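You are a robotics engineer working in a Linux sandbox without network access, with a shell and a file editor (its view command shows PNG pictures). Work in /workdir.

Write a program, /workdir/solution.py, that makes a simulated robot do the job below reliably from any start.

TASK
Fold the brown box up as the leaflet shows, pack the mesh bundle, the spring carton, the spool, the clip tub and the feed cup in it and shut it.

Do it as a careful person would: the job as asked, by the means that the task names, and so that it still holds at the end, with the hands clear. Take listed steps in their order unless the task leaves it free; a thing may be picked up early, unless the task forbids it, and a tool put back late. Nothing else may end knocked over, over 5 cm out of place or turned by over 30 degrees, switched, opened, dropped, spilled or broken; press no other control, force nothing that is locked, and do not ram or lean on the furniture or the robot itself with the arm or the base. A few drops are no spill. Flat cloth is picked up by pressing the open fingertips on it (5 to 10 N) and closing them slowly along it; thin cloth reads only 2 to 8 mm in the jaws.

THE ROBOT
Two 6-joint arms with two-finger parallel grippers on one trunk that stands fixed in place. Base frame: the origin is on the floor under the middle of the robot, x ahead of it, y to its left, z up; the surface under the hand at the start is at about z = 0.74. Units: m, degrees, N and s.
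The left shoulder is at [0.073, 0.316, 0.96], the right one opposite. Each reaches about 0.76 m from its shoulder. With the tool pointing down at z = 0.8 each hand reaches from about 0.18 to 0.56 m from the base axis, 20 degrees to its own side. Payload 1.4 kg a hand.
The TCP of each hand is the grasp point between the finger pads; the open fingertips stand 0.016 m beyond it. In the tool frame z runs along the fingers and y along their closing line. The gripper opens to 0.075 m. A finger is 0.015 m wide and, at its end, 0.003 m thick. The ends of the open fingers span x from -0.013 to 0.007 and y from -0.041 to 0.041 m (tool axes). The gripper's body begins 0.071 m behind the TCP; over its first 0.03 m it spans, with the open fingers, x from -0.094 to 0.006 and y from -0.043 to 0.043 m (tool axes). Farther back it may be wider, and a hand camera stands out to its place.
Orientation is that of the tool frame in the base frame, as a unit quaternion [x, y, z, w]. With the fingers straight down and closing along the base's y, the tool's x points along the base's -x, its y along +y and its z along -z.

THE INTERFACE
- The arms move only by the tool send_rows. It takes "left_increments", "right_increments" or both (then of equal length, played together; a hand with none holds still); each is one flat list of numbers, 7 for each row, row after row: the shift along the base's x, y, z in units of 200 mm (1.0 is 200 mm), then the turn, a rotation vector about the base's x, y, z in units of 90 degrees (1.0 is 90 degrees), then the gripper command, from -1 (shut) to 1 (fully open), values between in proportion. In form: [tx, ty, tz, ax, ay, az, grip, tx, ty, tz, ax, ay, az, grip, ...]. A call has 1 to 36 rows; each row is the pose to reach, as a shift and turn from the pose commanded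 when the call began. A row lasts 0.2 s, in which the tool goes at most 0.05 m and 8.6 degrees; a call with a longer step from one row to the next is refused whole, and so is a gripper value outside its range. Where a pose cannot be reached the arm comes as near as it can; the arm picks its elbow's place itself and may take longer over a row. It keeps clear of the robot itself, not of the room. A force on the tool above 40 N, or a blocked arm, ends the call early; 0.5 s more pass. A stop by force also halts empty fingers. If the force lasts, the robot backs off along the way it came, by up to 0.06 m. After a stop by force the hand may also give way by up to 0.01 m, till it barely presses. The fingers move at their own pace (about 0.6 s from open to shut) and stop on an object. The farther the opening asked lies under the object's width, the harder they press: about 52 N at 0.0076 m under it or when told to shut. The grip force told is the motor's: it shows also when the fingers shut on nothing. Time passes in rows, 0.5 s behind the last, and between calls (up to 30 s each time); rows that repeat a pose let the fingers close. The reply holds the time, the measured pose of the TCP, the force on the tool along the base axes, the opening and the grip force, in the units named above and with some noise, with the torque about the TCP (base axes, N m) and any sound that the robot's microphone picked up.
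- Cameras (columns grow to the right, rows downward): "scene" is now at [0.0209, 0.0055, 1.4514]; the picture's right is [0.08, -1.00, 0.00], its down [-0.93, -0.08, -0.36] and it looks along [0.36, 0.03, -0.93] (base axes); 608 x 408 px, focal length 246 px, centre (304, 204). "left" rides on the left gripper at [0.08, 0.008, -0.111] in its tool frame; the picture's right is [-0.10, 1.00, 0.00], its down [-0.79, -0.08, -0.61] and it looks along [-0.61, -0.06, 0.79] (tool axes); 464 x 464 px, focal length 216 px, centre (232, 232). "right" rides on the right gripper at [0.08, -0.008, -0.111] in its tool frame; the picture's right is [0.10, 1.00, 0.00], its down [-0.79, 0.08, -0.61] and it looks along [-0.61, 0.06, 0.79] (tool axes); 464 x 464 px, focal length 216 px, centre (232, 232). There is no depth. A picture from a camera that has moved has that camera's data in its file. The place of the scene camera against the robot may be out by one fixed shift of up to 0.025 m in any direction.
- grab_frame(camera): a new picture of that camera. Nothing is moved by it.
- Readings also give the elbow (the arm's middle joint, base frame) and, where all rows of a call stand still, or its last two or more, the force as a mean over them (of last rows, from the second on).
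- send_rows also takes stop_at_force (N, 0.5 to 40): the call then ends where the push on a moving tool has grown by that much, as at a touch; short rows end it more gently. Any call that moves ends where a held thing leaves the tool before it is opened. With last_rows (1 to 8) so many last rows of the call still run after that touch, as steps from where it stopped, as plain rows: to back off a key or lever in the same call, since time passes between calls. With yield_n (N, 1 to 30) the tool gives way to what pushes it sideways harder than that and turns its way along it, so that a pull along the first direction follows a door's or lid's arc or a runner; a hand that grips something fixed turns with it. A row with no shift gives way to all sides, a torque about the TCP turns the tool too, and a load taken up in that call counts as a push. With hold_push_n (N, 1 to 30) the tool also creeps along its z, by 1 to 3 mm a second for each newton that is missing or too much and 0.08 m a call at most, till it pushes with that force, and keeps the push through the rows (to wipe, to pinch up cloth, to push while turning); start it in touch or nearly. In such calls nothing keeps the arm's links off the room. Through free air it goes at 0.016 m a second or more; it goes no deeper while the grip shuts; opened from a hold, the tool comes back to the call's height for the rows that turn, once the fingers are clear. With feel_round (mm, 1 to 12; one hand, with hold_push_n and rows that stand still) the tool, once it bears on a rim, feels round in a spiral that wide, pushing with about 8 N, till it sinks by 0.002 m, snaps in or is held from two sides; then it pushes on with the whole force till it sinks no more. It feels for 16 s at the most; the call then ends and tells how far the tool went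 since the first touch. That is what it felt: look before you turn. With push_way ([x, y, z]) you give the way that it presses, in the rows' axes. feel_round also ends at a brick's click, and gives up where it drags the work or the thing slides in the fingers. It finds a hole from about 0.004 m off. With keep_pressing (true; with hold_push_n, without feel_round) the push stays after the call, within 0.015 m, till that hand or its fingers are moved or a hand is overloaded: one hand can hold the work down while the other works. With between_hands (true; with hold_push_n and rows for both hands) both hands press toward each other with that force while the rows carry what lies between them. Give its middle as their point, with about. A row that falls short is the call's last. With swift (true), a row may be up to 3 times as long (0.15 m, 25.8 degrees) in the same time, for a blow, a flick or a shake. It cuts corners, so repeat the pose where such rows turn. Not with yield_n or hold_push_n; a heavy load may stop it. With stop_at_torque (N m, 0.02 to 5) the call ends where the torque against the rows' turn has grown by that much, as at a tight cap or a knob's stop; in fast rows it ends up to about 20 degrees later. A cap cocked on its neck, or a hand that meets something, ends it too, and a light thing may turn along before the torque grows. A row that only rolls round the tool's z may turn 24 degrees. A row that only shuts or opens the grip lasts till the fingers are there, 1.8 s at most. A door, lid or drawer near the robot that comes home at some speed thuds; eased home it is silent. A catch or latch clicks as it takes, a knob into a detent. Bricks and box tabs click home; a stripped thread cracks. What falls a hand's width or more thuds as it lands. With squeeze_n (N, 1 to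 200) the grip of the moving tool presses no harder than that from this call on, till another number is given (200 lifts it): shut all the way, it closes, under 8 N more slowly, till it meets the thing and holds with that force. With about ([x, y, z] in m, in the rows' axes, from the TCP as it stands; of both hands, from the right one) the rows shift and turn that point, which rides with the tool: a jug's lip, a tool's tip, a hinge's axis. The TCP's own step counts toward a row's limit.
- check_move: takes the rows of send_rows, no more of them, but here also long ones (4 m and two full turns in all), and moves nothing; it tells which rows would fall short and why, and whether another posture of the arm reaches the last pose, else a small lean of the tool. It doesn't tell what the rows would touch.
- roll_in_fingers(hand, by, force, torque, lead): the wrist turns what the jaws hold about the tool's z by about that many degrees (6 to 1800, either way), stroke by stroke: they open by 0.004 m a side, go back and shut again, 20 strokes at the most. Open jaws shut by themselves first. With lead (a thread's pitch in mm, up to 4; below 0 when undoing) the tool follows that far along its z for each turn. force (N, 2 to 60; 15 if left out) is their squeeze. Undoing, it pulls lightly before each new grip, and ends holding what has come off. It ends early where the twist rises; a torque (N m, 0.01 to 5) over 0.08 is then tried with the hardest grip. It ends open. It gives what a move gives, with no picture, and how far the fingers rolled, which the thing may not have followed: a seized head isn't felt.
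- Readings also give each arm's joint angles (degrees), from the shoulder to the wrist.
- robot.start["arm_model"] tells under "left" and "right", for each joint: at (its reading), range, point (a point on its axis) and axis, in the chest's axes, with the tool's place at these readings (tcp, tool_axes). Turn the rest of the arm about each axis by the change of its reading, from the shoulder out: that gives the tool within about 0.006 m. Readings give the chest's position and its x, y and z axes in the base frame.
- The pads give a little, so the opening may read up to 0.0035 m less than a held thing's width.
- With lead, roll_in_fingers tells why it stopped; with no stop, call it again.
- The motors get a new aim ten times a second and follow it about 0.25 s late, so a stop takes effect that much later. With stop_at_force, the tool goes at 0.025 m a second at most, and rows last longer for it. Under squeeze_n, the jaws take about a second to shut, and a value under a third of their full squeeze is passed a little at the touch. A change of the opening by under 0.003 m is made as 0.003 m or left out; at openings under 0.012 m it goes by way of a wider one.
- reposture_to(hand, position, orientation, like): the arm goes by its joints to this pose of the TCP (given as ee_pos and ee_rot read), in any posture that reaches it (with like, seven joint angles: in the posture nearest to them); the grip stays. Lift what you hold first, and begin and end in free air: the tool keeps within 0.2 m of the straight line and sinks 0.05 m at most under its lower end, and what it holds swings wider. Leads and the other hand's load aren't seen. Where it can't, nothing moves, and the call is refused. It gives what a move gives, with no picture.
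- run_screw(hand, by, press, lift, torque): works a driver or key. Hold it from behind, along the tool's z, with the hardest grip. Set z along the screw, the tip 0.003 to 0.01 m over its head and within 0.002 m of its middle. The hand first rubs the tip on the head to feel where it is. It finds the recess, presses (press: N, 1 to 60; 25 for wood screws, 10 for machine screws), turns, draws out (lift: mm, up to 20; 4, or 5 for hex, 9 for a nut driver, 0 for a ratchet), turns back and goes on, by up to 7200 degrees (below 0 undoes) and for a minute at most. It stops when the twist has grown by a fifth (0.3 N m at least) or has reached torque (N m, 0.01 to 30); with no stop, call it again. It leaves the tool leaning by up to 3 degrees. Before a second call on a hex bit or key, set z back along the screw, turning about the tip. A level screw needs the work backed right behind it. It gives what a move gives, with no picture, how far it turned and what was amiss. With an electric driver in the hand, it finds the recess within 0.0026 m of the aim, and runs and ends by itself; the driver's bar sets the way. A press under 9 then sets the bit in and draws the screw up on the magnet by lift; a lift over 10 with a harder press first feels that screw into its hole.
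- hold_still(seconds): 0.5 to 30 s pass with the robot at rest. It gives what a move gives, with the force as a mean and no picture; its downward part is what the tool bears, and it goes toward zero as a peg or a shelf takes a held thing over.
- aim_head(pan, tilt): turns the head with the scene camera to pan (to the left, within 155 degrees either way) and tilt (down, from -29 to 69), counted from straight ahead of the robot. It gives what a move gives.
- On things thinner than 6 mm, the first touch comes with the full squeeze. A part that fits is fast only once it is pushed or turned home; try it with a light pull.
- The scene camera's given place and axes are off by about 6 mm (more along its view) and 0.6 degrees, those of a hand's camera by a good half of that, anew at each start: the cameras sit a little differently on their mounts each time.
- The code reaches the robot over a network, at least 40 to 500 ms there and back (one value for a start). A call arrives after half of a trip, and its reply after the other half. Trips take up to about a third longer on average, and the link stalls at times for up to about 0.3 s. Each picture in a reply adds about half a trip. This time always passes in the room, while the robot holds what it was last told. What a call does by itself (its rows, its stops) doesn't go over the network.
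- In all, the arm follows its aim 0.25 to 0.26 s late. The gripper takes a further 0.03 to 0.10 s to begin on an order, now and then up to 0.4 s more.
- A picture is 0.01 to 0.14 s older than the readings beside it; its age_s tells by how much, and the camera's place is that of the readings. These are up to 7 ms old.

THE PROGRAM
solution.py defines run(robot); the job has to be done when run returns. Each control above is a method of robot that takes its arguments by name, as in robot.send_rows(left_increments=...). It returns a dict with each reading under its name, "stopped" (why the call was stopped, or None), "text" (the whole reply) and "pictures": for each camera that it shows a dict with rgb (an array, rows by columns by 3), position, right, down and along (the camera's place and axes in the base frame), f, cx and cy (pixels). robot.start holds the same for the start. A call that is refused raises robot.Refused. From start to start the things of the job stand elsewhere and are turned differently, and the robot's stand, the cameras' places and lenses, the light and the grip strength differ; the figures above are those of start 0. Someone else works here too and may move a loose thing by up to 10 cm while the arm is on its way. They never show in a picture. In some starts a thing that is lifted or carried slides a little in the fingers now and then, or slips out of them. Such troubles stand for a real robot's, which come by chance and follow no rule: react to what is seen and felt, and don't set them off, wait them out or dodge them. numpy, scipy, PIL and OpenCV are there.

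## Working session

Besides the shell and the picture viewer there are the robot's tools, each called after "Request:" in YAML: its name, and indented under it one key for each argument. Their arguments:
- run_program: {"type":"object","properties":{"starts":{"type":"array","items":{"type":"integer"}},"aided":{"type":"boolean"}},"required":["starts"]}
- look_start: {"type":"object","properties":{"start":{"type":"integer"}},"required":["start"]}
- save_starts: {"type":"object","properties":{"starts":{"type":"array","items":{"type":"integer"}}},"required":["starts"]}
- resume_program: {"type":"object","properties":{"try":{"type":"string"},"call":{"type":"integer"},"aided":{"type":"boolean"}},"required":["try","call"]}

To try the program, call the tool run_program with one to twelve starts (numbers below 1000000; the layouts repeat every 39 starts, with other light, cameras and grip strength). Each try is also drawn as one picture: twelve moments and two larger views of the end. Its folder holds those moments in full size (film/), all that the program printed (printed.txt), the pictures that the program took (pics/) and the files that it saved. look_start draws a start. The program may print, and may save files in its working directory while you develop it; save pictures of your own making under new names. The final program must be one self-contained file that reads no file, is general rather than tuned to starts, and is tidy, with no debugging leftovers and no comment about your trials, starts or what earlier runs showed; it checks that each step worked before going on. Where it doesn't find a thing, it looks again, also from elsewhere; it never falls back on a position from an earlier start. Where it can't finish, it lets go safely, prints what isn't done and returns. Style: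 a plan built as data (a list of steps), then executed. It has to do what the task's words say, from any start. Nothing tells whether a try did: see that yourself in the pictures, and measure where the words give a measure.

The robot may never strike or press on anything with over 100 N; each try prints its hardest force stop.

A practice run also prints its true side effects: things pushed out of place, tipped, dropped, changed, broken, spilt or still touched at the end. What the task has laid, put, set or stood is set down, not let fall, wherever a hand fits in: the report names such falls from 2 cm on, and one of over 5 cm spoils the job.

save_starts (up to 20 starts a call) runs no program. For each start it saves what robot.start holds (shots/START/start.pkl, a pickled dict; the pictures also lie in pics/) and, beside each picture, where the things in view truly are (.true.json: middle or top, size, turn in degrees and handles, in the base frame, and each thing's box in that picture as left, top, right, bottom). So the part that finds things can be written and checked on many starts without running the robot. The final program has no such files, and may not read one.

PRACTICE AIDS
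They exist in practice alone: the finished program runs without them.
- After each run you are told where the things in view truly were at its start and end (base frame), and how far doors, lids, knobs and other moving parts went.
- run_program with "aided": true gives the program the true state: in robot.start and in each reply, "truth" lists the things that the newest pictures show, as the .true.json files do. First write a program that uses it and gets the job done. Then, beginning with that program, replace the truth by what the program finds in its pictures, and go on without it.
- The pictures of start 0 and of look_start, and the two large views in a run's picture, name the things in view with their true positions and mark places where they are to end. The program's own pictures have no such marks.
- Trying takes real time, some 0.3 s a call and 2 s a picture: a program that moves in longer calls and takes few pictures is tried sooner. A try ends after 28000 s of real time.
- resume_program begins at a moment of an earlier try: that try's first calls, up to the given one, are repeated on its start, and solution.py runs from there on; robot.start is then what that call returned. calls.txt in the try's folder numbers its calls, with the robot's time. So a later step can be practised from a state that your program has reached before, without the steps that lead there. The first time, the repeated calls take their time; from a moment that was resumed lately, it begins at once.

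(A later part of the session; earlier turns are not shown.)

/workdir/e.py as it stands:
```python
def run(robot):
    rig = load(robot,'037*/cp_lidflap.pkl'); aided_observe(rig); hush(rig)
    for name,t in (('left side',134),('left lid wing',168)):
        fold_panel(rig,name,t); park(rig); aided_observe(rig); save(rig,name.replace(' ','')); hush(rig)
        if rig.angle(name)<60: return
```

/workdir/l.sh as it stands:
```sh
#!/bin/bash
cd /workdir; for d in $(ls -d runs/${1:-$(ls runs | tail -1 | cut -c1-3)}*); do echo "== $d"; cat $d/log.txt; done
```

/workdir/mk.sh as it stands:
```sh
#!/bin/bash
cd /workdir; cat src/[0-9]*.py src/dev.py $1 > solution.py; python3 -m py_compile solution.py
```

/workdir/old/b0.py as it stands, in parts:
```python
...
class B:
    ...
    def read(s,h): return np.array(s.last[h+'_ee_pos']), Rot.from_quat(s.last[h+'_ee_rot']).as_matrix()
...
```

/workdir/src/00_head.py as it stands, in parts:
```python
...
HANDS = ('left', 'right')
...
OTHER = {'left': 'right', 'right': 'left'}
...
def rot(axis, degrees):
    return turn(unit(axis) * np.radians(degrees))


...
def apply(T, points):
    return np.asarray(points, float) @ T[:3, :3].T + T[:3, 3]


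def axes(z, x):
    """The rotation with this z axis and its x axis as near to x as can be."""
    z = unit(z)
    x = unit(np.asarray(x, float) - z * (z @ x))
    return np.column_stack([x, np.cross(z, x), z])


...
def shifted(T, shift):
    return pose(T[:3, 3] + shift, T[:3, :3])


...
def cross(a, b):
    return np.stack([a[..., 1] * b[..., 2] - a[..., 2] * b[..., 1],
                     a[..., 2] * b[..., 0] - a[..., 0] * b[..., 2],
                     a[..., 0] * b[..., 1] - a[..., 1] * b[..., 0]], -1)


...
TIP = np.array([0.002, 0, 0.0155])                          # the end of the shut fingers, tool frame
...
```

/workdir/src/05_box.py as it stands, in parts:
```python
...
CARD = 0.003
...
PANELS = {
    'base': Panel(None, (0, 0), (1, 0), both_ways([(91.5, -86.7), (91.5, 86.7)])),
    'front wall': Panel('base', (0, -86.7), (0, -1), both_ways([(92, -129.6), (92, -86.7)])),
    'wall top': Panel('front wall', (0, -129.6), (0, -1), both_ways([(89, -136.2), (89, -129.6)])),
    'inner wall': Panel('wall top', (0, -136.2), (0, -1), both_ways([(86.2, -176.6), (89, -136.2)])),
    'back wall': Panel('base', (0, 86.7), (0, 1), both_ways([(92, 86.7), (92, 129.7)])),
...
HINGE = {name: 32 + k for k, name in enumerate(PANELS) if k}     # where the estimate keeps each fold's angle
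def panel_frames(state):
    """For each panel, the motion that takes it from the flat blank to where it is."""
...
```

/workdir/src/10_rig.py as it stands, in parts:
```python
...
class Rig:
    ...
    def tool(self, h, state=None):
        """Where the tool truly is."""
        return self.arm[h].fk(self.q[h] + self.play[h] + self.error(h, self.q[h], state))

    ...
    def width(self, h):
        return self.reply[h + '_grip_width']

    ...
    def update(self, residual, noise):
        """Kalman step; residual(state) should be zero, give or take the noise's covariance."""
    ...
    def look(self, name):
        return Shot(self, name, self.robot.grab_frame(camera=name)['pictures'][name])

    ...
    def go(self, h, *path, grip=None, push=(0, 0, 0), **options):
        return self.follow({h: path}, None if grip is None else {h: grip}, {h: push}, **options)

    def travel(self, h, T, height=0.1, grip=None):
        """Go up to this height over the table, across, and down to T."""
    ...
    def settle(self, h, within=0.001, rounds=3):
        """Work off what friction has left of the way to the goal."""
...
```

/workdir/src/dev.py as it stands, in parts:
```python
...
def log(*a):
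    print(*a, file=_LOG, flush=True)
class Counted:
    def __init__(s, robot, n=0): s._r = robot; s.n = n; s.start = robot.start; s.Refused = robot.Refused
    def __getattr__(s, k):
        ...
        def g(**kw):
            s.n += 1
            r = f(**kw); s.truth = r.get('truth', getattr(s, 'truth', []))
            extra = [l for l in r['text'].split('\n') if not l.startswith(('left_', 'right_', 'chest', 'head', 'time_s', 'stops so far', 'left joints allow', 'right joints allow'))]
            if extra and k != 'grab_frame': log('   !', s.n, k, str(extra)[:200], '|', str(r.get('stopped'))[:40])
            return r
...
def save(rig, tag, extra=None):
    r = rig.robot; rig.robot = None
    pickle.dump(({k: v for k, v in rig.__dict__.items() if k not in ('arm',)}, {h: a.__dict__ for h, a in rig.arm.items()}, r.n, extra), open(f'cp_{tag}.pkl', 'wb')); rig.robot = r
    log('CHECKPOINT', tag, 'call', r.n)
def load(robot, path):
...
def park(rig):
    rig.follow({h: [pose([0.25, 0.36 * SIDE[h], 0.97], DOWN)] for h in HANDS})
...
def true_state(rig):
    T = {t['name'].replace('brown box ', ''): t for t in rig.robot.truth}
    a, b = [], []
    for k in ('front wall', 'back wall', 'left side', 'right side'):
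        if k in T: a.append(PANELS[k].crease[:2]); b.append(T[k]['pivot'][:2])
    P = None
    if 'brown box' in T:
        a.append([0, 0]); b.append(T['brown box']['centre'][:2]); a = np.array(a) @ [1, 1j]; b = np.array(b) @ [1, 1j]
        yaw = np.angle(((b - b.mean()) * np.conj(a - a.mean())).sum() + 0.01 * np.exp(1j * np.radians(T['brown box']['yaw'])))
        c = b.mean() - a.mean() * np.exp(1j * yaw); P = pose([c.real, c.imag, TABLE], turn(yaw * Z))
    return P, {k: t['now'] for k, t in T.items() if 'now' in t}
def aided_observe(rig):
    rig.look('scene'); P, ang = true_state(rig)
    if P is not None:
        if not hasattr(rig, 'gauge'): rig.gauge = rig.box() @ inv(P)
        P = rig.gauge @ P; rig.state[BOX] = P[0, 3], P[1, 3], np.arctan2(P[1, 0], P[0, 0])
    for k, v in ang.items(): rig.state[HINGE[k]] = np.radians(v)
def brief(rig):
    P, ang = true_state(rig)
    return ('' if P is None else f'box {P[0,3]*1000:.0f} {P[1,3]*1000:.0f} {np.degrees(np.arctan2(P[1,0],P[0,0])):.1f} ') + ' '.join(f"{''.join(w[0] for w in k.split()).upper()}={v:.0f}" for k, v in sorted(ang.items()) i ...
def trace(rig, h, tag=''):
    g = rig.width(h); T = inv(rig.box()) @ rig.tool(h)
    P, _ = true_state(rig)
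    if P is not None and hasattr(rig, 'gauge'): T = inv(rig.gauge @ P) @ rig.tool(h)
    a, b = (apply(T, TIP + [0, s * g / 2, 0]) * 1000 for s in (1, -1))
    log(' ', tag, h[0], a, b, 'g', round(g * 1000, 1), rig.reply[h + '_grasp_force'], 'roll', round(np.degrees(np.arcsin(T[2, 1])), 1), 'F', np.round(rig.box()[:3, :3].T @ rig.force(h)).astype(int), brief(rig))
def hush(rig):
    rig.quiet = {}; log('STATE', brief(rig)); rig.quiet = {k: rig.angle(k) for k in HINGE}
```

Request:
resume_program:
  try: "037_start25"
  call: 159
  aided: true

```text
start 25: the program ran to its end; ended at 333 s after 21 calls; force stops 0; side effects: none; picture: runs/038_start25/film.png
truly, at the start (base frame, m): brown box middle [0.378, 0.141, 0.741], turned -178.0 degrees; mesh bundle middle [0.301, 0.398, 0.75], turned -98.0 degrees; brown box inside top [0.379, 0.139, 0.743], turned -178.0 degrees; spring carton middle [0.365, -0.343, 0.753], turned -99.0 degrees; spool middle [0.402, 0.428, 0.752], turned 62.0 degrees; clip tub middle [0.54, 0.387, 0.754], turned -44.0 degrees; feed cup middle [0.518, -0.258, 0.755], turned 28.0 degrees; brown box wall top middle [0.375, 0.274, 0.741], turned to -0.0 degrees (shut 90.0, open 0.0); brown box inner wall middle [0.374, 0.299, 0.741], turned to 0.0 degrees (shut 90.0, open 0.0); brown box front wall middle [0.376, 0.249, 0.741], turned to -0.0 degrees (shut 90.0, open 0.0); brown box right front ear middle [0.263, 0.248, 0.741], turned to -0.0 degrees (shut 90.0, open 0.0); brown box right side middle [0.265, 0.138, 0.741], turned to 0.0 degrees (shut 90.0, open 0.0); brown box left front ear middle [0.488, 0.254, 0.741], turned to -0.0 degrees (shut 90.0, open 0.0); brown box left side middle [0.492, 0.144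, 0.741], turned to 0.0 degrees (shut 90.0, open 0.0); brown box lid flap middle [0.387, -0.169, 0.741], turned to 0.0 degrees (shut 90.0, open 0.0); brown box back wall middle [0.381, 0.033, 0.741], turned to -0.0 degrees (shut 90.0, open 0.0)
truly, at the end (base frame, m): brown box middle [0.399, 0.142, 0.741], turned -179.0 degrees; mesh bundle middle [0.301, 0.398, 0.75], turned -98.0 degrees; brown box inside top [0.399, 0.14, 0.743], turned -179.0 degrees; spring carton middle [0.365, -0.343, 0.753], turned -99.0 degrees; spool middle [0.402, 0.428, 0.752], turned 62.0 degrees; clip tub middle [0.54, 0.387, 0.754], turned -44.0 degrees; feed cup middle [0.518, -0.258, 0.755], turned 28.0 degrees; brown box right front ear middle [0.3, 0.251, 0.762], turned to -0.5 degrees (shut 90.0, open 0.0); brown box inner wall middle [0.397, 0.299, 0.742], turned to -0.0 degrees (shut 90.0, open 0.0); brown box wall top middle [0.397, 0.275, 0.742], turned to -0.1 degrees (shut 90.0, open 0.0); brown box front wall middle [0.398, 0.25, 0.742], turned to 0.2 degrees (shut 90.0, open 0.0); brown box right side middle [0.301, 0.14, 0.762], turned to 73.1 degrees (shut 90.0, open 0.0); brown box lid flap middle [0.402, -0.151, 0.759], turned to 89.7 degrees (shut 90.0, open 0.0); brown box right lid wing middle [0.31, -0.074, 0.757], turned to 74.9 degrees (shut 90.0, open 0.0); brown box left front ear middle [0.511, 0.253, 0.742], turned to 0.2 degrees (shut 90.0, open 0.0); brown box right back ear middle [0.302, 0.033, 0.762], turned to -0.5 degrees (shut 90.0, open 0.0)
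truly, parts that move: brown box wall top turns from 90 (shut) to 0 (open) degrees: -0 at the start, -0.1 to -0 on the way, -0.1 at the end; brown box inner wall turns from 90 (shut) to 0 (open) degrees: 0 at the start, 0 to 0 on the way, -0 at the end; brown box front wall turns from 90 (shut) to 0 (open) degrees: -0 at the start, -0 to 0.2 on the way, 0.2 at the end; brown box right front ear turns from 90 (shut) to 0 (open) degrees: -0 at the start, -0.5 to -0 on the way, -0.5 at the end; brown box right side turns from 90 (shut) to 0 (open) degrees: 0 at the start, 0 to 73.4 on the way, 73.1 at the end; brown box left front ear turns from 90 (shut) to 0 (open) degrees: -0 at the start, -0 to 0.2 on the way, 0.2 at the end; brown box left side turns from 90 (shut) to 0 (open) degrees: 0 at the start, 0 to 1.1 on the way, 1.1 at the end; brown box lid flap turns from 90 (shut) to 0 (open) degrees: 0 at the start, 0 to 170.8 on the way, 89.7 at the end
```

```bash
cd /workdir && ./l.sh | cut -c1-140
```

```text
== runs/038_start25
STATE box 399 142 -179.8 LF=90 RLW=75 RS=73
left side left -1 28.86588864957772 0.3
  land l [-148.8    4.    -1. ] [-88.    3.8  -0.3] g 60.8 0.4 roll -0.7 F [ 2 -1 21] box 399 142 -179.5 
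  close l [-132.5    4.3   -2.5] [-87.8   3.9  -1.1] g 44.8 13.9 roll -1.8 F [ 0 -1 21] box 399 142 -179.3 
  [18. 45.  4. 15.] l [-121.6    2.3   10.2] [-83.5   2.2  -2.1] g 40.0 0.1 roll 17.9 F [ 0  0 25] box 399 142 -179.4 
  land l [-149.2    4.8   -0.9] [-87.8   4.3  -0.1] g 61.4 0.1 roll -0.7 F [-1  0 19] box 399 142 -179.4 
  close l [-132.2    3.9   -2.2] [-87.8   3.7  -0.9] g 44.5 11.1 roll -1.7 F [-4  1 21] box 400 142 -179.3 
  [30. 44.  4. 15.] l [-117.     1.2   16.5] [-83.7   1.1  -2.5] g 38.4 0.0 roll 29.7 F [ 1  1 24] box 399 141 -179.4 
  leave l [-146.4    2.7   66.2] [-85.    1.6  67.7] g 61.4 0.0 roll -1.4 F [ 1  0 -2] box 399 142 -179.3 
CHECKPOINT leftside call 180
STATE box 399 142 -179.3 LF=90 RLW=75 RS=73
```

```bash
cd /workdir && cat > src/40_fold.py <<'E'


# ---------------------------------------------------------------- folding

PRESS = 25          # newtons on the finger that holds the blank down
STEEP = 61          # degrees between panel and closing line from which the panel's edge slides on a finger


def polar(degrees):
    return np.array([np.cos(np.radians(degrees)), np.sin(np.radians(degrees))])


def bearing(v):
    return np.degrees(np.arctan2(v[1], v[0]))


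def outer_face(fold, radius):
    """A point on the underside of a folded panel, outward and upward from the top of its crease."""
    return radius * polar(fold) + CARD / 2 * (polar(fold - 90) - [0, 1])


class Straddle:
    """One hand astride a crease that lies on the table: its inner finger holds the blank down
    while its outer finger works the panel."""

    def __init__(self, rig, name, length):
        self.rig, self.panel, self.length, self.drift, self.down = rig, PANELS[name], length, 0.0, False
        choices = []
        for self.hand in HANDS:
            for self.way in (1, -1):
                self.aim_at(0.02)
                room = rig.arm[self.hand].room([self.pose(lean, 0.045) for lean in (0, 20, 40)])
                choices.append((room, self.hand, self.way))
        self.room, self.hand, self.way = max(choices)

    def aim_at(self, inside):
        """Choose the inner fingertip's place, so far inside the crease."""
        box = self.rig.box()
        self.out, self.axis = box[:3, :3] @ self.panel.out, box[:3, :3] @ self.panel.axis
        self.anchor = apply(box, self.panel.crease) - (inside + self.drift) * self.out
        self.upright = axes(-Z, self.way * self.axis)

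    def pose(self, lean, opening, height=0.0):
        """The hand leaning inward, with its inner fingertip over the anchor."""
        R = rot(self.axis, lean) @ self.upright
        return pose(self.anchor + height * Z + self.reach(lean, opening / 2) - R @ TIP, R)

    def reach(self, lean, distance):
        return distance * rot(self.axis, lean) @ self.out

    def press(self, lean, opening, force, moment=0.0):
        return np.r_[-force * Z, np.cross(self.reach(lean, opening / 2), force * Z) + moment * self.axis]

    def land(self, inside, opening, within):
        """Set one fingertip on the blank and one on the table. Tells the lean that this takes."""
        rig, h, lean = self.rig, self.hand, -np.degrees(CARD / opening)
        for _ in range(3):
            if self.down:
                rig.go(h, shifted(rig.goal[h], 0.01 * Z))
            self.aim_at(inside)
            rig.travel(h, self.pose(lean, opening, 0.008), 0.008 if self.down else 0.085, opening)
            rig.settle(h)
            rig.go(h, *[self.pose(lean, opening)] * 2, push=[np.zeros(3), -18 * Z], step=0.004)
            tip, self.down = apply(rig.tool(h), TIP) - self.reach(lean, opening / 2), True
            miss = (tip - self.anchor) @ self.out + self.drift * 0 - self.drift
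            self.anchor, self.upright = tip, rot(self.axis, -lean) @ rig.tool(h)[:3, :3]
            self.drift += 0.8 * miss
            trace(rig, h, f'land {miss * 1000:.1f}')
            if abs(miss) < within:
                break
        rig.go(h, self.pose(lean, opening), push=self.press(lean, opening, 20), rest=0)
        return lean

    def find_edge(self, lean, span, beyond):
        """Close the jaws on the panel's edge."""
        rig, h = self.rig, self.hand
        rig.go(h, self.pose(lean, span), push=self.press(lean, span, 20), grip=span - beyond, squeeze_n=11, rest=5, loose=True)
        trace(rig, h, 'close')
        return rig.width(h)

    def play(self, steps, force=PRESS, quiet=False):
        """Go through (lean, opening, squeeze, moment) steps with the inner finger pressed down."""
        for k in range(0, len(steps), CHUNK):
            part = steps[k:k + CHUNK]
            stopped = self.rig.go(self.hand, *[self.pose(*s[:2]) for s in part], grip=[s[1] - s[2] for s in part],
                                  push=[self.press(s[0], s[1], force, s[3]) for s in part], step=0.02, rest=2,
                                  loose=True, squeeze_n=200)
            if not quiet: trace(self.rig, self.hand, np.round(np.multiply(part[-1], [1, 1000, 1000, 100])))
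            if stopped:
                return stopped

    def let_go(self, lean, opening):
        """Open the jaws and stand the hand up, with the blank still held."""
        widths = np.linspace(self.rig.width(self.hand), opening, 4)[1:]
        self.play([(lean, w, 0, 0) for w in widths] + [(lean / 2, opening, 0, 0), (0, opening, 0, 0)], 15, quiet=True)

    def leave(self):
        rig, h = self.rig, self.hand
        rig.go(h, rig.goal[h], shifted(rig.goal[h], 0.01 * Z), shifted(rig.goal[h], 0.075 * Z))
        self.down = False

    def rock(self, last):
        """Pinch a flat panel between edge and crease and rock the hand."""
        wide = self.length + 0.018
        first = self.land(0.0075, wide, 0.003)
        span = self.find_edge(first, self.length + 0.006, 0.013)
        self.play([(lean, span, 0.0045, 0.15 * (lean > first)) for lean in np.r_[first, np.linspace(first, last, 8)]])
        self.let_go(last, wide)

    def wind(self, angle, target):
        """Lean the hand and close its jaws in step, so that the panel's edge rides on one spot of the
        outer finger. If the panel gets steep enough that way, push it on over to the target."""
        rig, h, length = self.rig, self.hand, self.length
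        edge = outer_face(angle, length)
        inside = min(0.067 - edge[0], length + 0.006)
        first = self.land(inside, 0.075, 0.005)
        most = max([28] + [lean for lean in (32, 36, 40) if rig.arm[h].room([self.pose(lean, length)]) > 8])
        span = self.find_edge(first, inside + edge[0], 0.009)
        if rig.reply[h + '_grasp_force'] < 7 and angle > 30:
            edge = outer_face(np.degrees(np.arccos((span - inside - 0.001) / length)), length)
        inside, steps = span - edge[0], []
        for lean in np.arange(0, most + 1, 2):
            rise = edge[1] + inside * polar(lean)[1] + CARD / 2 * polar(lean)[0]
            fold = lean + np.degrees(np.arcsin(min(1, rise / length)) + CARD / 2 / length)
            steps.append((lean, (outer_face(fold, length) + [inside, 0]) @ polar(lean), 0.002 - 0.00004 * lean, 0.15))
            if fold - lean > STEEP:
                break
        log('   plan', inside, lean, fold)
        if fold - lean > STEEP:
            radius = 0.6 * length
            slope = [fold, max(125, fold + 1)], [lean, min(most, bearing(outer_face(125, radius) + [inside, 0]))]
            for fold in np.linspace(fold, target, 16)[1:]:
                tip = outer_face(fold, radius) + [inside, 0]
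                lean = np.interp(fold, *slope) if fold < 125 else min(most, bearing(tip))
                if fold - lean < 90:
                    opening = (outer_face(fold, length) + [inside, 0]) @ polar(lean)
                else:
                    opening = tip @ polar(fold - 90) / (polar(lean) @ polar(fold - 90))
                steps.append((lean, opening, 0.0005, 0.12))
        self.play(steps)
        self.let_go(max(lean, 20), 0.075)
        return fold


CHUNK = 18


def fold_panel(rig, name, target, length=None, also=None):
    grip, last, idle = Straddle(rig, name, length or PANELS[name].length), -9, 0
    log(name, grip.hand, grip.way, grip.room)
    for _ in range(8):
        angle = rig.angle(name) + (rig.angle(also) if also else 0)
        idle += angle < last + 2
        if idle > 1: break
        last = angle
        if angle < 12:
            grip.rock(18 if angle < 3 else 30)
        elif grip.wind(angle, target) > target - 1:
            break
        aided_observe(rig); log('  rest', brief(rig))
    grip.leave()
E
sed -i 's/ + self.drift \* 0 - self.drift/ - self.drift/' src/40_fold.py
./mk.sh e.py
```

```text
(no output)
```

Request:
resume_program:
  try: "037_start25"
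  call: 159
  aided: true

```text
start 25: the program ran to its end; ended at 342 s after 31 calls; force stops 0; side effects: none; picture: runs/039_start25/film.png
truly, at the start (base frame, m): brown box middle [0.378, 0.141, 0.741], turned -178.0 degrees; mesh bundle middle [0.301, 0.398, 0.75], turned -98.0 degrees; brown box inside top [0.379, 0.139, 0.743], turned -178.0 degrees; spring carton middle [0.365, -0.343, 0.753], turned -99.0 degrees; spool middle [0.402, 0.428, 0.752], turned 62.0 degrees; clip tub middle [0.54, 0.387, 0.754], turned -44.0 degrees; feed cup middle [0.518, -0.258, 0.755], turned 28.0 degrees; brown box wall top middle [0.375, 0.274, 0.741], turned to -0.0 degrees (shut 90.0, open 0.0); brown box inner wall middle [0.374, 0.299, 0.741], turned to 0.0 degrees (shut 90.0, open 0.0); brown box front wall middle [0.376, 0.249, 0.741], turned to -0.0 degrees (shut 90.0, open 0.0); brown box right front ear middle [0.263, 0.248, 0.741], turned to -0.0 degrees (shut 90.0, open 0.0); brown box right side middle [0.265, 0.138, 0.741], turned to 0.0 degrees (shut 90.0, open 0.0); brown box left front ear middle [0.488, 0.254, 0.741], turned to -0.0 degrees (shut 90.0, open 0.0); brown box left side middle [0.492, 0.144, 0.741], turned to 0.0 degrees (shut 90.0, open 0.0); brown box lid flap middle [0.387, -0.169, 0.741], turned to 0.0 degrees (shut 90.0, open 0.0); brown box back wall middle [0.381, 0.033, 0.741], turned to -0.0 degrees (shut 90.0, open 0.0)
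truly, at the end (base frame, m): brown box middle [0.4, 0.142, 0.741], turned -179.0 degrees; mesh bundle middle [0.301, 0.398, 0.75], turned -98.0 degrees; brown box inside top [0.4, 0.14, 0.743], turned -179.0 degrees; spring carton middle [0.365, -0.343, 0.753], turned -99.0 degrees; spool middle [0.402, 0.428, 0.752], turned 62.0 degrees; clip tub middle [0.54, 0.387, 0.754], turned -44.0 degrees; feed cup middle [0.518, -0.258, 0.755], turned 28.0 degrees; brown box right front ear middle [0.301, 0.251, 0.762], turned to -0.5 degrees (shut 90.0, open 0.0); brown box inner wall middle [0.398, 0.299, 0.742], turned to -0.0 degrees (shut 90.0, open 0.0); brown box wall top middle [0.399, 0.275, 0.742], turned to -0.0 degrees (shut 90.0, open 0.0); brown box front wall middle [0.399, 0.25, 0.742], turned to 0.1 degrees (shut 90.0, open 0.0); brown box right side middle [0.302, 0.141, 0.762], turned to 73.1 degrees (shut 90.0, open 0.0); brown box lid flap middle [0.403, -0.151, 0.759], turned to 89.7 degrees (shut 90.0, open 0.0); brown box right lid wing middle [0.311, -0.073, 0.757], turned to 74.9 degrees (shut 90.0, open 0.0); brown box left front ear middle [0.512, 0.253, 0.742], turned to 0.1 degrees (shut 90.0, open 0.0); brown box right back ear middle [0.303, 0.033, 0.762], turned to -0.5 degrees (shut 90.0, open 0.0)
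truly, parts that move: brown box wall top turns from 90 (shut) to 0 (open) degrees: -0 at the start, -0 to -0 on the way, -0 at the end; brown box inner wall turns from 90 (shut) to 0 (open) degrees: 0 at the start, 0 to 0 on the way, -0 at the end; brown box front wall turns from 90 (shut) to 0 (open) degrees: -0 at the start, -0 to 0.1 on the way, 0.1 at the end; brown box right front ear turns from 90 (shut) to 0 (open) degrees: -0 at the start, -0.5 to -0 on the way, -0.5 at the end; brown box right side turns from 90 (shut) to 0 (open) degrees: 0 at the start, 0 to 73.2 on the way, 73.1 at the end; brown box left front ear turns from 90 (shut) to 0 (open) degrees: -0 at the start, -0 to 0.1 on the way, 0.1 at the end; brown box left side turns from 90 (shut) to 0 (open) degrees: 0 at the start, 0 to 0.8 on the way, 0.8 at the end; brown box lid flap turns from 90 (shut) to 0 (open) degrees: 0 at the start, 0 to 89.7 on the way, 89.7 at the end
```

```bash
cd /workdir && ./l.sh | cut -c1-140
```

```text
== runs/039_start25
STATE box 399 142 -179.8 LF=90 RLW=75 RS=73
left side left -1 33.69853364948902
  land 3.1 l [-147.8    4.1   -2.5] [-87.    3.5  -0.4] g 60.8 0.0 roll -2.0 F [ 1  1 18] box 399 142 -179.5 
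  land 1.4 l [-146.2    3.3   -2.3] [-85.4   2.9  -0.4] g 60.8 0.0 roll -1.8 F [ 1 -1 20] box 399 142 -179.5 
  close l [-132.3    2.9   -2.2] [-85.9   2.7  -1. ] g 46.4 14.4 roll -1.5 F [ 3 -2 20] box 399 142 -179.3 
  [18. 46.  4. 15.] l [-120.5    1.3   10.9] [-81.    1.3  -2.2] g 41.6 0.2 roll 18.3 F [ 0  0 26] box 400 142 -179.6 
  rest box 400 142 -179.6 
  land 0.8 l [-145.6    1.9   -2.1] [-85.2   2.   -0.4] g 60.5 0.1 roll -1.6 F [ 0  1 20] box 400 142 -179.6 
  close l [-132.6    1.9   -1.8] [-85.9   2.   -0.7] g 46.7 14.5 roll -1.3 F [ 4 -2 21] box 400 142 -179.3 
  [18. 47.  4. 15.] l [-120.7    1.1   11.1] [-80.9   1.   -2. ] g 41.9 0.1 roll 18.1 F [ 0  1 26] box 400 142 -179.3 
  rest box 400 142 -179.3 
CHECKPOINT leftside call 190
STATE box 400 142 -179.2 LF=90 RLW=75 RS=73
```

```bash
cd /workdir && cat > e.py <<'E'
def run(robot):
    rig = load(robot,'037*/cp_lidflap.pkl'); aided_observe(rig); hush(rig)
    g = Straddle(rig,'left side',0.0432)
    for d,extra,sq in ((.0075,0,.0045),(.0075,-1,.0045),(.012,-1,.003)):
        wide = g.length+d+.009
        first = g.land(d, wide, 0.003)+extra
        span = g.find_edge(first, g.length+d-.0015, 0.013)
        for lean in np.r_[first,1,4,7,10,13,16,19,22]:
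            g.play([(lean,span,sq,0.15*(lean>first))])
            if lean>8 and true_state(rig)[1].get('left side',9)<3: break
        g.let_go(lean,wide); aided_observe(rig); log('rest',rig.angle('left side'))
        if rig.angle('left side')>3: break
E
./mk.sh e.py
```

```text
(no output)
```

Request:
resume_program:
  try: "037_start25"
  call: 159
  aided: true

```text
start 25: the program ran to its end; ended at 346 s after 40 calls; force stops 0; side effects: spares is still touched; picture: runs/040_start25/film.png
truly, at the start (base frame, m): brown box middle [0.378, 0.141, 0.741], turned -178.0 degrees; mesh bundle middle [0.301, 0.398, 0.75], turned -98.0 degrees; brown box inside top [0.379, 0.139, 0.743], turned -178.0 degrees; spring carton middle [0.365, -0.343, 0.753], turned -99.0 degrees; spool middle [0.402, 0.428, 0.752], turned 62.0 degrees; clip tub middle [0.54, 0.387, 0.754], turned -44.0 degrees; feed cup middle [0.518, -0.258, 0.755], turned 28.0 degrees; brown box wall top middle [0.375, 0.274, 0.741], turned to -0.0 degrees (shut 90.0, open 0.0); brown box inner wall middle [0.374, 0.299, 0.741], turned to 0.0 degrees (shut 90.0, open 0.0); brown box front wall middle [0.376, 0.249, 0.741], turned to -0.0 degrees (shut 90.0, open 0.0); brown box right front ear middle [0.263, 0.248, 0.741], turned to -0.0 degrees (shut 90.0, open 0.0); brown box right side middle [0.265, 0.138, 0.741], turned to 0.0 degrees (shut 90.0, open 0.0); brown box left front ear middle [0.488, 0.254, 0.741], turned to -0.0 degrees (shut 90.0, open 0.0); brown box left side middle [0.492, 0.144, 0.741], turned to 0.0 degrees (shut 90.0, open 0.0); brown box lid flap middle [0.387, -0.169, 0.741], turned to 0.0 degrees (shut 90.0, open 0.0); brown box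 back wall middle [0.381, 0.033, 0.741], turned to -0.0 degrees (shut 90.0, open 0.0)
truly, at the end (base frame, m): brown box middle [0.4, 0.142, 0.741], turned -180.0 degrees; mesh bundle middle [0.301, 0.398, 0.75], turned -98.0 degrees; brown box inside top [0.4, 0.14, 0.743], turned -180.0 degrees; spring carton middle [0.365, -0.343, 0.753], turned -99.0 degrees; spool middle [0.402, 0.428, 0.752], turned 62.0 degrees; clip tub middle [0.54, 0.387, 0.754], turned -44.0 degrees; feed cup middle [0.518, -0.258, 0.755], turned 28.0 degrees; brown box left side middle [0.513, 0.143, 0.745], turned to 8.9 degrees (shut 90.0, open 0.0); brown box left back ear middle [0.514, 0.035, 0.745], turned to 0.2 degrees (shut 90.0, open 0.0); brown box left front ear middle [0.512, 0.253, 0.745], turned to 0.1 degrees (shut 90.0, open 0.0); brown box back wall middle [0.401, 0.033, 0.742], turned to 0.1 degrees (shut 90.0, open 0.0); brown box front wall middle [0.399, 0.25, 0.742], turned to 0.1 degrees (shut 90.0, open 0.0); brown box wall top middle [0.399, 0.275, 0.742], turned to -0.0 degrees (shut 90.0, open 0.0); brown box inner wall middle [0.399, 0.299, 0.742], turned to -0.0 degrees (shut 90.0, open 0.0); brown box left lid wing middle [0.505, -0.072, 0.742], turned to 0.3 degrees (shut 90.0, open 0.0); brown box right side middle [0.302, 0.141, 0.762], turned to 73.1 degrees (shut 90.0, open 0.0)
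truly, parts that move: brown box wall top turns from 90 (shut) to 0 (open) degrees: -0 at the start, -0 to -0 on the way, -0 at the end; brown box inner wall turns from 90 (shut) to 0 (open) degrees: 0 at the start, 0 to 0 on the way, -0 at the end; brown box front wall turns from 90 (shut) to 0 (open) degrees: -0 at the start, -0 to 0.1 on the way, 0.1 at the end; brown box right front ear turns from 90 (shut) to 0 (open) degrees: -0 at the start, -0.5 to -0 on the way, -0.5 at the end; brown box right side turns from 90 (shut) to 0 (open) degrees: 0 at the start, 0 to 73.2 on the way, 73.1 at the end; brown box left front ear turns from 90 (shut) to 0 (open) degrees: -0 at the start, -0 to 0.1 on the way, 0.1 at the end; brown box left side turns from 90 (shut) to 0 (open) degrees: 0 at the start, 0 to 29.7 on the way, 8.9 at the end; brown box lid flap turns from 90 (shut) to 0 (open) degrees: 0 at the start, 0 to 89.7 on the way, 89.7 at the end
```

```bash
cd /workdir && ./l.sh | cut -c1-140
```

```text
== runs/040_start25
STATE box 399 142 -179.8 LF=90 RLW=75 RS=73
  land 4.4 l [-147.9    3.3   -2.3] [-88.1   3.   -0.5] g 59.8 0.0 roll -1.8 F [ 0  0 20] box 399 142 -179.5 
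  land 0.5 l [-144.     4.1   -2.5] [-84.2   3.6  -0.6] g 59.8 0.0 roll -1.8 F [ 1 -2 20] box 399 142 -179.5 
  close l [-132.2    4.3   -2.4] [-84.8   3.9  -1. ] g 47.4 12.8 roll -1.6 F [-1 -1 21] box 399 142 -179.5 
  [-3. 47.  4.  0.] l [-131.9    4.6   -2.6] [-84.9   4.3  -1.4] g 47.0 21.2 roll -1.6 F [ 2 -1 25] box 399 142 -179.5 
  [ 1. 47.  4. 15.] l [-130.7    4.2   -0. ] [-83.8   3.9  -1.7] g 47.0 20.2 roll 2.1 F [-2  1 25] box 399 142 -179.5 LS=5
  [ 4. 47.  4. 15.] l [-129.5    4.     2.7] [-83.    3.8  -1.5] g 46.7 19.3 roll 5.2 F [-1  0 25] box 399 142 -179.5 LS=8
  [ 7. 47.  4. 15.] l [-125.1    3.6    3.8] [-82.5   3.4  -1.8] g 42.9 0.1 roll 7.4 F [-1  0 26] box 399 142 -179.6 
  [10. 47.  4. 15.] l [-124.     2.6    5.7] [-81.8   2.6  -2.1] g 42.9 0.0 roll 10.5 F [ 0  0 25] box 399 142 -179.6 
rest 0.5
  land 0.2 l [-143.6    1.3   -2.3] [-84.5   1.4  -0.2] g 59.2 0.0 roll -2.1 F [ 2 -1 21] box 399 142 -179.6 
  close l [-132.7    1.8   -4. ] [-84.7   1.7  -1.5] g 48.0 14.3 roll -3.0 F [-3  1 22] box 399 142 -179.4 
  [-4. 48.  4.  0.] l [-131.9    1.7   -4.3] [-84.2   1.7  -2. ] g 47.7 21.5 roll -2.7 F [ 4 -2 27] box 399 142 -179.4 
  [ 1. 48.  4. 15.] l [-130.8    2.2   -0.2] [-83.4   2.2  -1.6] g 47.4 20.3 roll 1.7 F [-4  0 25] box 399 142 -179.4 LS=6
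  [ 4. 48.  4. 15.] l [-130.1    1.9    2.3] [-82.8   1.9  -1.4] g 47.4 20.0 roll 4.4 F [-2  0 25] box 399 142 -179.4 LS=10
  [ 7. 48.  4. 15.] l [-129.     1.3    4.1] [-82.    1.2  -2. ] g 47.4 17.9 roll 7.3 F [-2  0 26] box 399 142 -179.4 LS=13
  [10. 48.  4. 15.] l [-127.2    1.1    6. ] [-80.9   1.1  -2.1] g 47.0 16.8 roll 9.8 F [-1  1 25] box 399 142 -179.4 LS=16
  [13. 48.  4. 15.] l [-126.1    0.9    8.5] [-80.6   0.8  -1.9] g 46.7 15.7 roll 12.8 F [-3  1 26] box 399 142 -179.4 LS=20
  [16. 48.  4. 15.] l [-124.9    0.5   10.6] [-80.3   0.6  -2.3] g 46.4 14.3 roll 16.1 F [ 0 -1 26] box 399 142 -179.4 LS=23
  [19. 48.  4. 15.] l [-123.7   -0.    13. ] [-80.4   0.2  -1.9] g 45.8 11.2 roll 19.0 F [-1  0 26] box 399 142 -179.6 LS=26
  [22. 48.  4. 15.] l [-122.1   -0.    14.9] [-80.    0.1  -2.1] g 45.4 9.4 roll 22.0 F [ 0  0 26] box 399 142 -179.6 LS=30
rest 8.9
```

```bash
cd /workdir
python3 - <<'E'
s=open('src/40_fold.py').read()
s=s.replace("first = self.land(0.0075, wide, 0.003)","first = self.land(0.0075, wide, 0.003) - 1.1")
s=s.replace("grip.rock(18 if angle < 3 else 30)","grip.rock(30)").replace("np.linspace(first, last, 8)","np.linspace(first, last, 11)")
open('src/40_fold.py','w').write(s)
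E
cat > e.py <<'E'
def run(robot):
    rig = load(robot,'037*/cp_lidflap.pkl'); aided_observe(rig); hush(rig)
    for name,t in (('left side',134),('left lid wing',168)):
        fold_panel(rig,name,t); park(rig); aided_observe(rig); save(rig,name.replace(' ','')); hush(rig)
        if rig.angle(name)<60: return
E
./mk.sh e.py
```

```text
(no output)
```

Request:
resume_program:
  try: "037_start25"
  call: 159
  aided: true

```text
start 25: the program ran to its end; ended at 383 s after 48 calls; force stops 0; side effects: none; picture: runs/041_start25/film.png
truly, at the start (base frame, m): brown box middle [0.378, 0.141, 0.741], turned -178.0 degrees; mesh bundle middle [0.301, 0.398, 0.75], turned -98.0 degrees; brown box inside top [0.379, 0.139, 0.743], turned -178.0 degrees; spring carton middle [0.365, -0.343, 0.753], turned -99.0 degrees; spool middle [0.402, 0.428, 0.752], turned 62.0 degrees; clip tub middle [0.54, 0.387, 0.754], turned -44.0 degrees; feed cup middle [0.518, -0.258, 0.755], turned 28.0 degrees; brown box wall top middle [0.375, 0.274, 0.741], turned to -0.0 degrees (shut 90.0, open 0.0); brown box inner wall middle [0.374, 0.299, 0.741], turned to 0.0 degrees (shut 90.0, open 0.0); brown box front wall middle [0.376, 0.249, 0.741], turned to -0.0 degrees (shut 90.0, open 0.0); brown box right front ear middle [0.263, 0.248, 0.741], turned to -0.0 degrees (shut 90.0, open 0.0); brown box right side middle [0.265, 0.138, 0.741], turned to 0.0 degrees (shut 90.0, open 0.0); brown box left front ear middle [0.488, 0.254, 0.741], turned to -0.0 degrees (shut 90.0, open 0.0); brown box left side middle [0.492, 0.144, 0.741], turned to 0.0 degrees (shut 90.0, open 0.0); brown box lid flap middle [0.387, -0.169, 0.741], turned to 0.0 degrees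 (shut 90.0, open 0.0); brown box back wall middle [0.381, 0.033, 0.741], turned to -0.0 degrees (shut 90.0, open 0.0)
truly, at the end (base frame, m): brown box middle [0.399, 0.141, 0.741], turned -180.0 degrees; mesh bundle middle [0.301, 0.398, 0.75], turned -98.0 degrees; brown box inside top [0.399, 0.14, 0.743], turned -180.0 degrees; spring carton middle [0.365, -0.343, 0.753], turned -99.0 degrees; spool middle [0.402, 0.428, 0.752], turned 62.0 degrees; clip tub middle [0.54, 0.387, 0.754], turned -44.0 degrees; feed cup middle [0.518, -0.258, 0.755], turned 28.0 degrees; brown box right front ear middle [0.3, 0.251, 0.762], turned to -0.5 degrees (shut 90.0, open 0.0); brown box inner wall middle [0.397, 0.299, 0.742], turned to -0.0 degrees (shut 90.0, open 0.0); brown box wall top middle [0.398, 0.274, 0.742], turned to -0.1 degrees (shut 90.0, open 0.0); brown box front wall middle [0.398, 0.25, 0.742], turned to 0.2 degrees (shut 90.0, open 0.0); brown box right side middle [0.301, 0.14, 0.762], turned to 73.0 degrees (shut 90.0, open 0.0); brown box lid flap middle [0.401, -0.151, 0.759], turned to 89.7 degrees (shut 90.0, open 0.0); brown box left front ear middle [0.497, 0.253, 0.762], turned to 0.1 degrees (shut 90.0, open 0.0); brown box right lid wing middle [0.309, -0.074, 0.757], turned to 74.9 degrees (shut 90.0, open 0.0); brown box right back ear middle [0.302, 0.033, 0.762], turned to -0.4 degrees (shut 90.0, open 0.0)
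truly, parts that move: brown box wall top turns from 90 (shut) to 0 (open) degrees: -0 at the start, -0.1 to -0 on the way, -0.1 at the end; brown box inner wall turns from 90 (shut) to 0 (open) degrees: 0 at the start, 0 to 0 on the way, -0 at the end; brown box front wall turns from 90 (shut) to 0 (open) degrees: -0 at the start, -0 to 0.2 on the way, 0.2 at the end; brown box right front ear turns from 90 (shut) to 0 (open) degrees: -0 at the start, -0.5 to -0 on the way, -0.5 at the end; brown box right side turns from 90 (shut) to 0 (open) degrees: 0 at the start, 0 to 73.2 on the way, 73 at the end; brown box left front ear turns from 90 (shut) to 0 (open) degrees: -0 at the start, -0 to 0.1 on the way, 0.1 at the end; brown box left side turns from 90 (shut) to 0 (open) degrees: 0 at the start, 0 to 128.5 on the way, 69.1 at the end; brown box lid flap turns from 90 (shut) to 0 (open) degrees: 0 at the start, 0 to 89.7 on the way, 89.7 at the end
```

```bash
cd /workdir && ./l.sh | cut -c1-140
```

```text
== runs/041_start25
STATE box 399 142 -179.8 LF=90 RLW=75 RS=73
left side left -1 33.69853364948902
  land 2.6 l [-147.2    3.7   -2.7] [-86.5   3.3  -0.5] g 60.8 0.0 roll -2.0 F [ 2 -1 20] box 399 142 -179.5 
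  close l [-132.2    3.5   -3.5] [-87.1   3.4  -1.2] g 45.1 11.5 roll -3.0 F [ 1  0 21] box 399 142 -179.5 
  [30. 45.  4. 15.] l [-118.4    0.8   18. ] [-82.9   0.6  -2.6] g 41.0 4.8 roll 30.1 F [ 1  0 26] box 399 142 -179.5 LS=36
  rest box 399 142 -179.5 LS=12
  land 2.8 l [-145.     3.5   -1.8] [-70.4   2.9  -0.2] g 74.6 0.0 roll -1.2 F [ 2  0 19] box 398 142 -179.4 LS=12
  close l [-131.9    2.8   -2.1] [-71.2   2.2  -0.7] g 60.8 14.2 roll -1.3 F [-2  1 21] box 399 141 -179.4 LS=12
   plan 0.018272085604984153 40 68.2758353530593
  [34. 54.  1. 15.] l [-106.6   -0.9   25.6] [-64.5  -1.4  -3.1] g 50.9 0.1 roll 34.3 F [ 1  0 26] box 399 141 -179.4 LS=20
  [40. 52.  0. 15.] l [-102.5   -1.    28.4] [-63.8  -1.9  -4.6] g 50.9 0.1 roll 40.4 F [ 2  0 26] box 399 141 -179.4 LS=20
  rest box 399 141 -179.4 LS=20
  land 0.7 l [-141.     2.9   -1.4] [-66.4   2.8  -0.1] g 74.6 0.0 roll -1.0 F [-1  1 19] box 399 141 -179.4 LS=20
  close l [-130.1    2.3   -1.8] [-67.1   2.5  -0.7] g 63.0 13.5 roll -1.0 F [-1  1 21] box 399 141 -179.4 LS=20
   plan 0.021939154118289395 40 81.1154717185762
  [34. 52.  1. 15.] l [-104.4   -0.4   26.5] [-61.7  -0.6  -2.9] g 51.8 0.0 roll 34.6 F [ 1  0 26] box 399 141 -179.4 LS=68
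  [40. 49.  0. 15.] l [-101.3    0.    27.9] [-64.7  -0.1  -3.7] g 48.3 0.0 roll 40.8 F [-1 -1 24] box 398 141 -179.4 LS=73
  rest box 398 141 -179.4 LS=36
  land 1.2 l [-136.3    2.9   -0.9] [-61.7   3.    0.1] g 74.6 0.1 roll -0.8 F [-1  0 19] box 398 141 -179.4 LS=36
  close l [-121.     2.3   -1.5] [-62.4   2.6  -0.3] g 58.6 4.6 roll -1.2 F [-2  1 21] box 398 141 -179.4 LS=44
   plan 0.03102342932251052 8 70.46423257273847
  [40. 28.  0. 12.] l [-74.4  -2.1  11.2] [-54.1  -2.3  -6. ] g 26.6 0.0 roll 40.3 F [ 3  0 29] box 399 141 -179.5 LS=123
  [40. 23.  0. 12.] l [-71.8  -2.5   9.4] [-54.7  -2.6  -5.5] g 22.7 0.1 roll 41.1 F [ 4 -2 28] box 399 141 -179.5 LS=128
CHECKPOINT leftside call 207
STATE box 399 141 -179.9 LF=90 RLW=75 RS=73
```

```bash
cd /workdir && cat > src/45_ears.py <<'E'


def hand_for(rig, y):
    """The hand on the side of the box's lid (y > 0) or of its front."""
    return 'left' if y * rig.box()[1, 1] > 0 else 'right'


def tool_at(tip, R):
    return pose(tip - R @ TIP, R)


def easiest(rig, h, choices):
    """Of several paths, the first that leaves the joints room, or else the one that leaves them most."""
    rooms = [rig.arm[h].room(path[::3] + path[-1:]) for path in choices]
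    return choices[int(np.argmax(np.minimum(rooms, 10)))]


def hold_down(rig, h, y):
    """Press the blank on the table with both fingertips."""
    box = rig.box()
    spot = apply(box, [0, y, 0])
    T, = easiest(rig, h, [[tool_at(spot, axes(-Z, box[:3, :3] @ [*polar(a), 0]))] for a in np.sign(y) * np.array([90, 60, 120, 30, 150, 0, 180])])
    rig.travel(h, shifted(T, 0.012 * Z), 0.09, 0.075)
    rig.go(h, T, T, push=[np.zeros(3), -24 * Z], step=0.006)


def lift_off(rig, h):
    rig.go(h, rig.goal[h], shifted(rig.goal[h], 0.01 * Z), shifted(rig.goal[h], 0.09 * Z))


def fold_ear(rig, h, name, target):
    """Sweep an ear inward with the shut fingers."""
    panel, state, tips = PANELS[name], rig.state.copy(), []
    spot = panel.crease * [0.98, 1, 0] + 0.036 * panel.out - 0.005 * Z
    for fold in np.linspace(rig.angle(name) - 22, target, 16):
        state[HINGE[name]] = np.radians(fold)
        tips.append(apply(panel_frames(state)[name], spot))
    inward = -rig.box()[:3, :3] @ panel.out
    path = easiest(rig, h, [[tool_at(tip, rot(Z, a) @ axes(-Z, inward)) for tip in tips] for a in (0, 25, -25, 50, -50, 75, -75)])
    rig.travel(h, path[0], 0.085, 0.0)
    for k in range(0, 16, 4): rig.go(h, *path[k:k + 4], step=0.012, rest=2); trace(rig, h, 'ear')
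    rig.go(h, *path[:-8:-2], shifted(path[-7], 0.06 * Z))
E
python3 - <<'E'
s=open('src/40_fold.py').read()
s=s.replace("if angle < 12:","if angle < 18:").replace("grip.rock(30)","grip.rock(angle, 30)").replace("def rock(self, last):","def rock(self, angle, last):")
s=s.replace("span = self.find_edge(first, self.length + 0.006, 0.013)","span = self.find_edge(first, outer_face(angle, self.length)[0] + 0.006, 0.013)")
s=s.replace("            trace(rig, h, f'land {miss * 1000:.1f}')\n","")
open('src/40_fold.py','w').write(s)
s=open('src/dev.py').read()
s=s.replace("r = f(**kw); s.truth = r.get('truth', getattr(s, 'truth', []))","r = f(**kw); s.truth = r.get('truth', getattr(s, 'truth', [])); s.seen.update({t['name'].replace('brown box ', ''): t['now'] for t in s.truth if 'now' in t})")
s=s.replace("s._r = robot; s.n = n;","s._r = robot; s.n = n; s.seen = {}; s.truth = [];")
s=s.replace("return P, {k: t['now'] for k, t in T.items() if 'now' in t}","return P, dict(rig.robot.seen)")
open('src/dev.py','w').write(s)
E
cat > e.py <<'E'
def run(robot):
    rig = load(robot,'041*/cp_leftside.pkl'); aided_observe(rig); rig.state[HINGE['left side']]=np.radians(69); hush(rig)
    fold_panel(rig,'left lid wing',168); park(rig); aided_observe(rig); save(rig,'wing'); hush(rig)
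    holder = hand_for(rig, 1); h = OTHER[holder]
    hold_down(rig, holder, 0.18)
    for name in ('right front ear','left front ear'):
        fold_ear(rig,h,name,145); rig.look(h); aided_observe(rig); log(brief(rig))
    lift_off(rig, holder); park(rig); aided_observe(rig); save(rig,'ears'); hush(rig)
E
./mk.sh e.py
```

```text
(no output)
```

Request:
resume_program:
  try: "041_start25"
  call: 207
  aided: true

```text
start 25: the program ran to its end; ended at 505 s after 63 calls; force stops 0; side effects: none; picture: runs/042_start25/film.png
truly, at the start (base frame, m): brown box middle [0.378, 0.141, 0.741], turned -178.0 degrees; mesh bundle middle [0.301, 0.398, 0.75], turned -98.0 degrees; brown box inside top [0.379, 0.139, 0.743], turned -178.0 degrees; spring carton middle [0.365, -0.343, 0.753], turned -99.0 degrees; spool middle [0.402, 0.428, 0.752], turned 62.0 degrees; clip tub middle [0.54, 0.387, 0.754], turned -44.0 degrees; feed cup middle [0.518, -0.258, 0.755], turned 28.0 degrees; brown box wall top middle [0.375, 0.274, 0.741], turned to -0.0 degrees (shut 90.0, open 0.0); brown box inner wall middle [0.374, 0.299, 0.741], turned to 0.0 degrees (shut 90.0, open 0.0); brown box front wall middle [0.376, 0.249, 0.741], turned to -0.0 degrees (shut 90.0, open 0.0); brown box right front ear middle [0.263, 0.248, 0.741], turned to -0.0 degrees (shut 90.0, open 0.0); brown box right side middle [0.265, 0.138, 0.741], turned to 0.0 degrees (shut 90.0, open 0.0); brown box left front ear middle [0.488, 0.254, 0.741], turned to -0.0 degrees (shut 90.0, open 0.0); brown box left side middle [0.492, 0.144, 0.741], turned to 0.0 degrees (shut 90.0, open 0.0); brown box lid flap middle [0.387, -0.169, 0.741], turned to 0.0 degrees (shut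 90.0, open 0.0); brown box back wall middle [0.381, 0.033, 0.741], turned to -0.0 degrees (shut 90.0, open 0.0)
truly, at the end (base frame, m): brown box middle [0.36, 0.147, 0.742], turned 156.0 degrees; mesh bundle middle [0.301, 0.398, 0.75], turned -98.0 degrees; brown box inside top [0.359, 0.145, 0.743], turned 156.0 degrees; spring carton middle [0.365, -0.343, 0.753], turned -99.0 degrees; spool middle [0.402, 0.428, 0.752], turned 62.0 degrees; clip tub middle [0.54, 0.387, 0.754], turned -44.0 degrees; feed cup middle [0.518, -0.258, 0.755], turned 28.0 degrees; brown box right front ear middle [0.33, 0.261, 0.77], turned to 70.8 degrees (shut 90.0, open 0.0); brown box right side middle [0.27, 0.188, 0.762], turned to 70.4 degrees (shut 90.0, open 0.0); brown box inner wall middle [0.425, 0.29, 0.742], turned to -0.0 degrees (shut 90.0, open 0.0); brown box wall top middle [0.415, 0.268, 0.742], turned to -0.1 degrees (shut 90.0, open 0.0); brown box front wall middle [0.405, 0.245, 0.742], turned to 0.1 degrees (shut 90.0, open 0.0); brown box lid flap middle [0.239, -0.12, 0.759], turned to 89.6 degrees (shut 90.0, open 0.0); brown box left front ear middle [0.467, 0.197, 0.772], turned to 75.1 degrees (shut 90.0, open 0.0); brown box right back ear middle [0.225, 0.09, 0.762], turned to -0.4 degrees (shut 90.0, open 0.0); brown box left lid wing middle [0.365, -0.091, 0.746], turned to 14.4 degrees (shut 90.0, open 0.0)
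truly, parts that move: brown box wall top turns from 90 (shut) to 0 (open) degrees: -0 at the start, -0.1 to -0 on the way, -0.1 at the end; brown box inner wall turns from 90 (shut) to 0 (open) degrees: 0 at the start, 0 to 0 on the way, -0 at the end; brown box front wall turns from 90 (shut) to 0 (open) degrees: -0 at the start, -0 to 0.2 on the way, 0.1 at the end; brown box right front ear turns from 90 (shut) to 0 (open) degrees: -0 at the start, -0.5 to 136.7 on the way, 70.8 at the end; brown box right side turns from 90 (shut) to 0 (open) degrees: 0 at the start, 0 to 90.3 on the way, 70.4 at the end; brown box left front ear turns from 90 (shut) to 0 (open) degrees: -0 at the start, -0 to 144.6 on the way, 75.1 at the end; brown box left side turns from 90 (shut) to 0 (open) degrees: 0 at the start, 0 to 128.5 on the way, 65 at the end; brown box lid flap turns from 90 (shut) to 0 (open) degrees: 0 at the start, 0 to 89.7 on the way, 89.6 at the end
```

```bash
cd /workdir && ./l.sh | cut -c1-140; ls runs/042*/pics | tail -8
```

```text
== runs/042_start25
STATE box 399 141 -179.9 LF=90 RLW=75 RS=73
left lid wing right 1 26.439694493010066
  close r [-77.7 214.3  -5.1] [-121.8  214.9   -7.8] g 44.2 9.8 roll 3.5 F [ 3  2 19] box 400 141 -179.3 
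  [30. 44.  4. 15.] r [-72.2 214.8  -5.5] [-106.   215.2   13.3] g 38.7 0.1 roll -29.0 F [-1  0 24] box 400 141 -179.3 LLW=15
  rest box 400 141 -179.3 LLW=15
  close r [-170.2  179.1   -8.2] [-200.7  171.8   -8.4] g 31.4 5.8 roll 0.4 F [ 5  3 18] box 378 144 166.3 LLW=15
   ! 227 send_rows ['stopped in row 15 (right hand): the arm was blocked (hand on something outside); the commanded pose is now the measured
  [30. 31.  4. 15.] r [-170.5  178.4   -0.5] [-192.6  173.3   15.1] g 27.5 0.0 roll -34.5 F [0 1 4] box 378 144 166.3 LLW=15
  rest box 378 144 166.3 LLW=15
  close r [-159.8  185.1   -6.3] [-187.1  180.    -6.8] g 27.8 0.2 roll 1.0 F [ 2  3 22] box 360 147 155.7 LLW=14
  [30. 28.  4. 15.] r [-157.2  186.9   -5.3] [-175.9  184.1    6.1] g 22.1 0.1 roll -31.0 F [-7 -1 20] box 360 147 155.7 LLW=14
  rest box 360 147 155.7 LLW=14
CHECKPOINT wing call 249
STATE box 360 147 155.9 LLW=14 LS=69 LF=90 RLW=75 RS=73
  ear l [ 100.5 -115.    15.5] [ 100.5 -115.    15.5] g 0.0 40.6 roll 2.1 F [4 1 1] box 360 147 155.7 RFE=11
  ear l [  77.3 -106.2   21.8] [  77.3 -106.2   21.8] g 0.0 41.0 roll 2.4 F [3 0 0] box 360 147 155.7 RFE=47 RS=90
  ear l [ 63.8 -83.   25.3] [ 63.8 -83.   25.3] g 0.0 41.1 roll 1.7 F [-2 -3 -1] box 360 147 155.7 RFE=100 RS=76
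  ear l [ 66.9 -59.8  22.5] [ 66.9 -59.8  22.5] g 0.0 40.5 roll 0.4 F [-3 -2  0] box 360 147 155.7 RFE=137
box 360 147 155.7 RFE=71
  ear l [-105.4 -120.5   14.3] [-105.4 -120.5   14.3] g 0.0 40.4 roll 0.1 F [-6 -2  0] box 360 147 155.7 LFE=9 RFE=71
  ear l [ -83.5 -113.    22.6] [ -83.5 -113.    22.6] g 0.0 40.4 roll -0.5 F [-4 -1 -1] box 360 147 155.7 LFE=36 RFE=71
  ear l [-71.9 -87.1  27.3] [-71.9 -87.1  27.3] g 0.0 40.4 roll -0.1 F [-5 -3 -1] box 360 147 155.6 LFE=92 LS=76 RFE=71
  ear l [-78.8 -60.   25. ] [-78.8 -60.   25. ] g 0.0 40.5 roll 0.6 F [5 0 1] box 360 147 155.6 LFE=145 LS=65 RFE=71
box 360 147 155.7 LFE=75 LS=65 RFE=71
CHECKPOINT ears call 270
STATE box 360 147 155.7 LFE=75 LLW=14 LS=65 LF=90 RFE=71 RLW=75 RS=70
307_scene.json
307_scene.png
314_left.json
314_left.png
315_scene.json
315_scene.png
318_scene.json
318_scene.png
```

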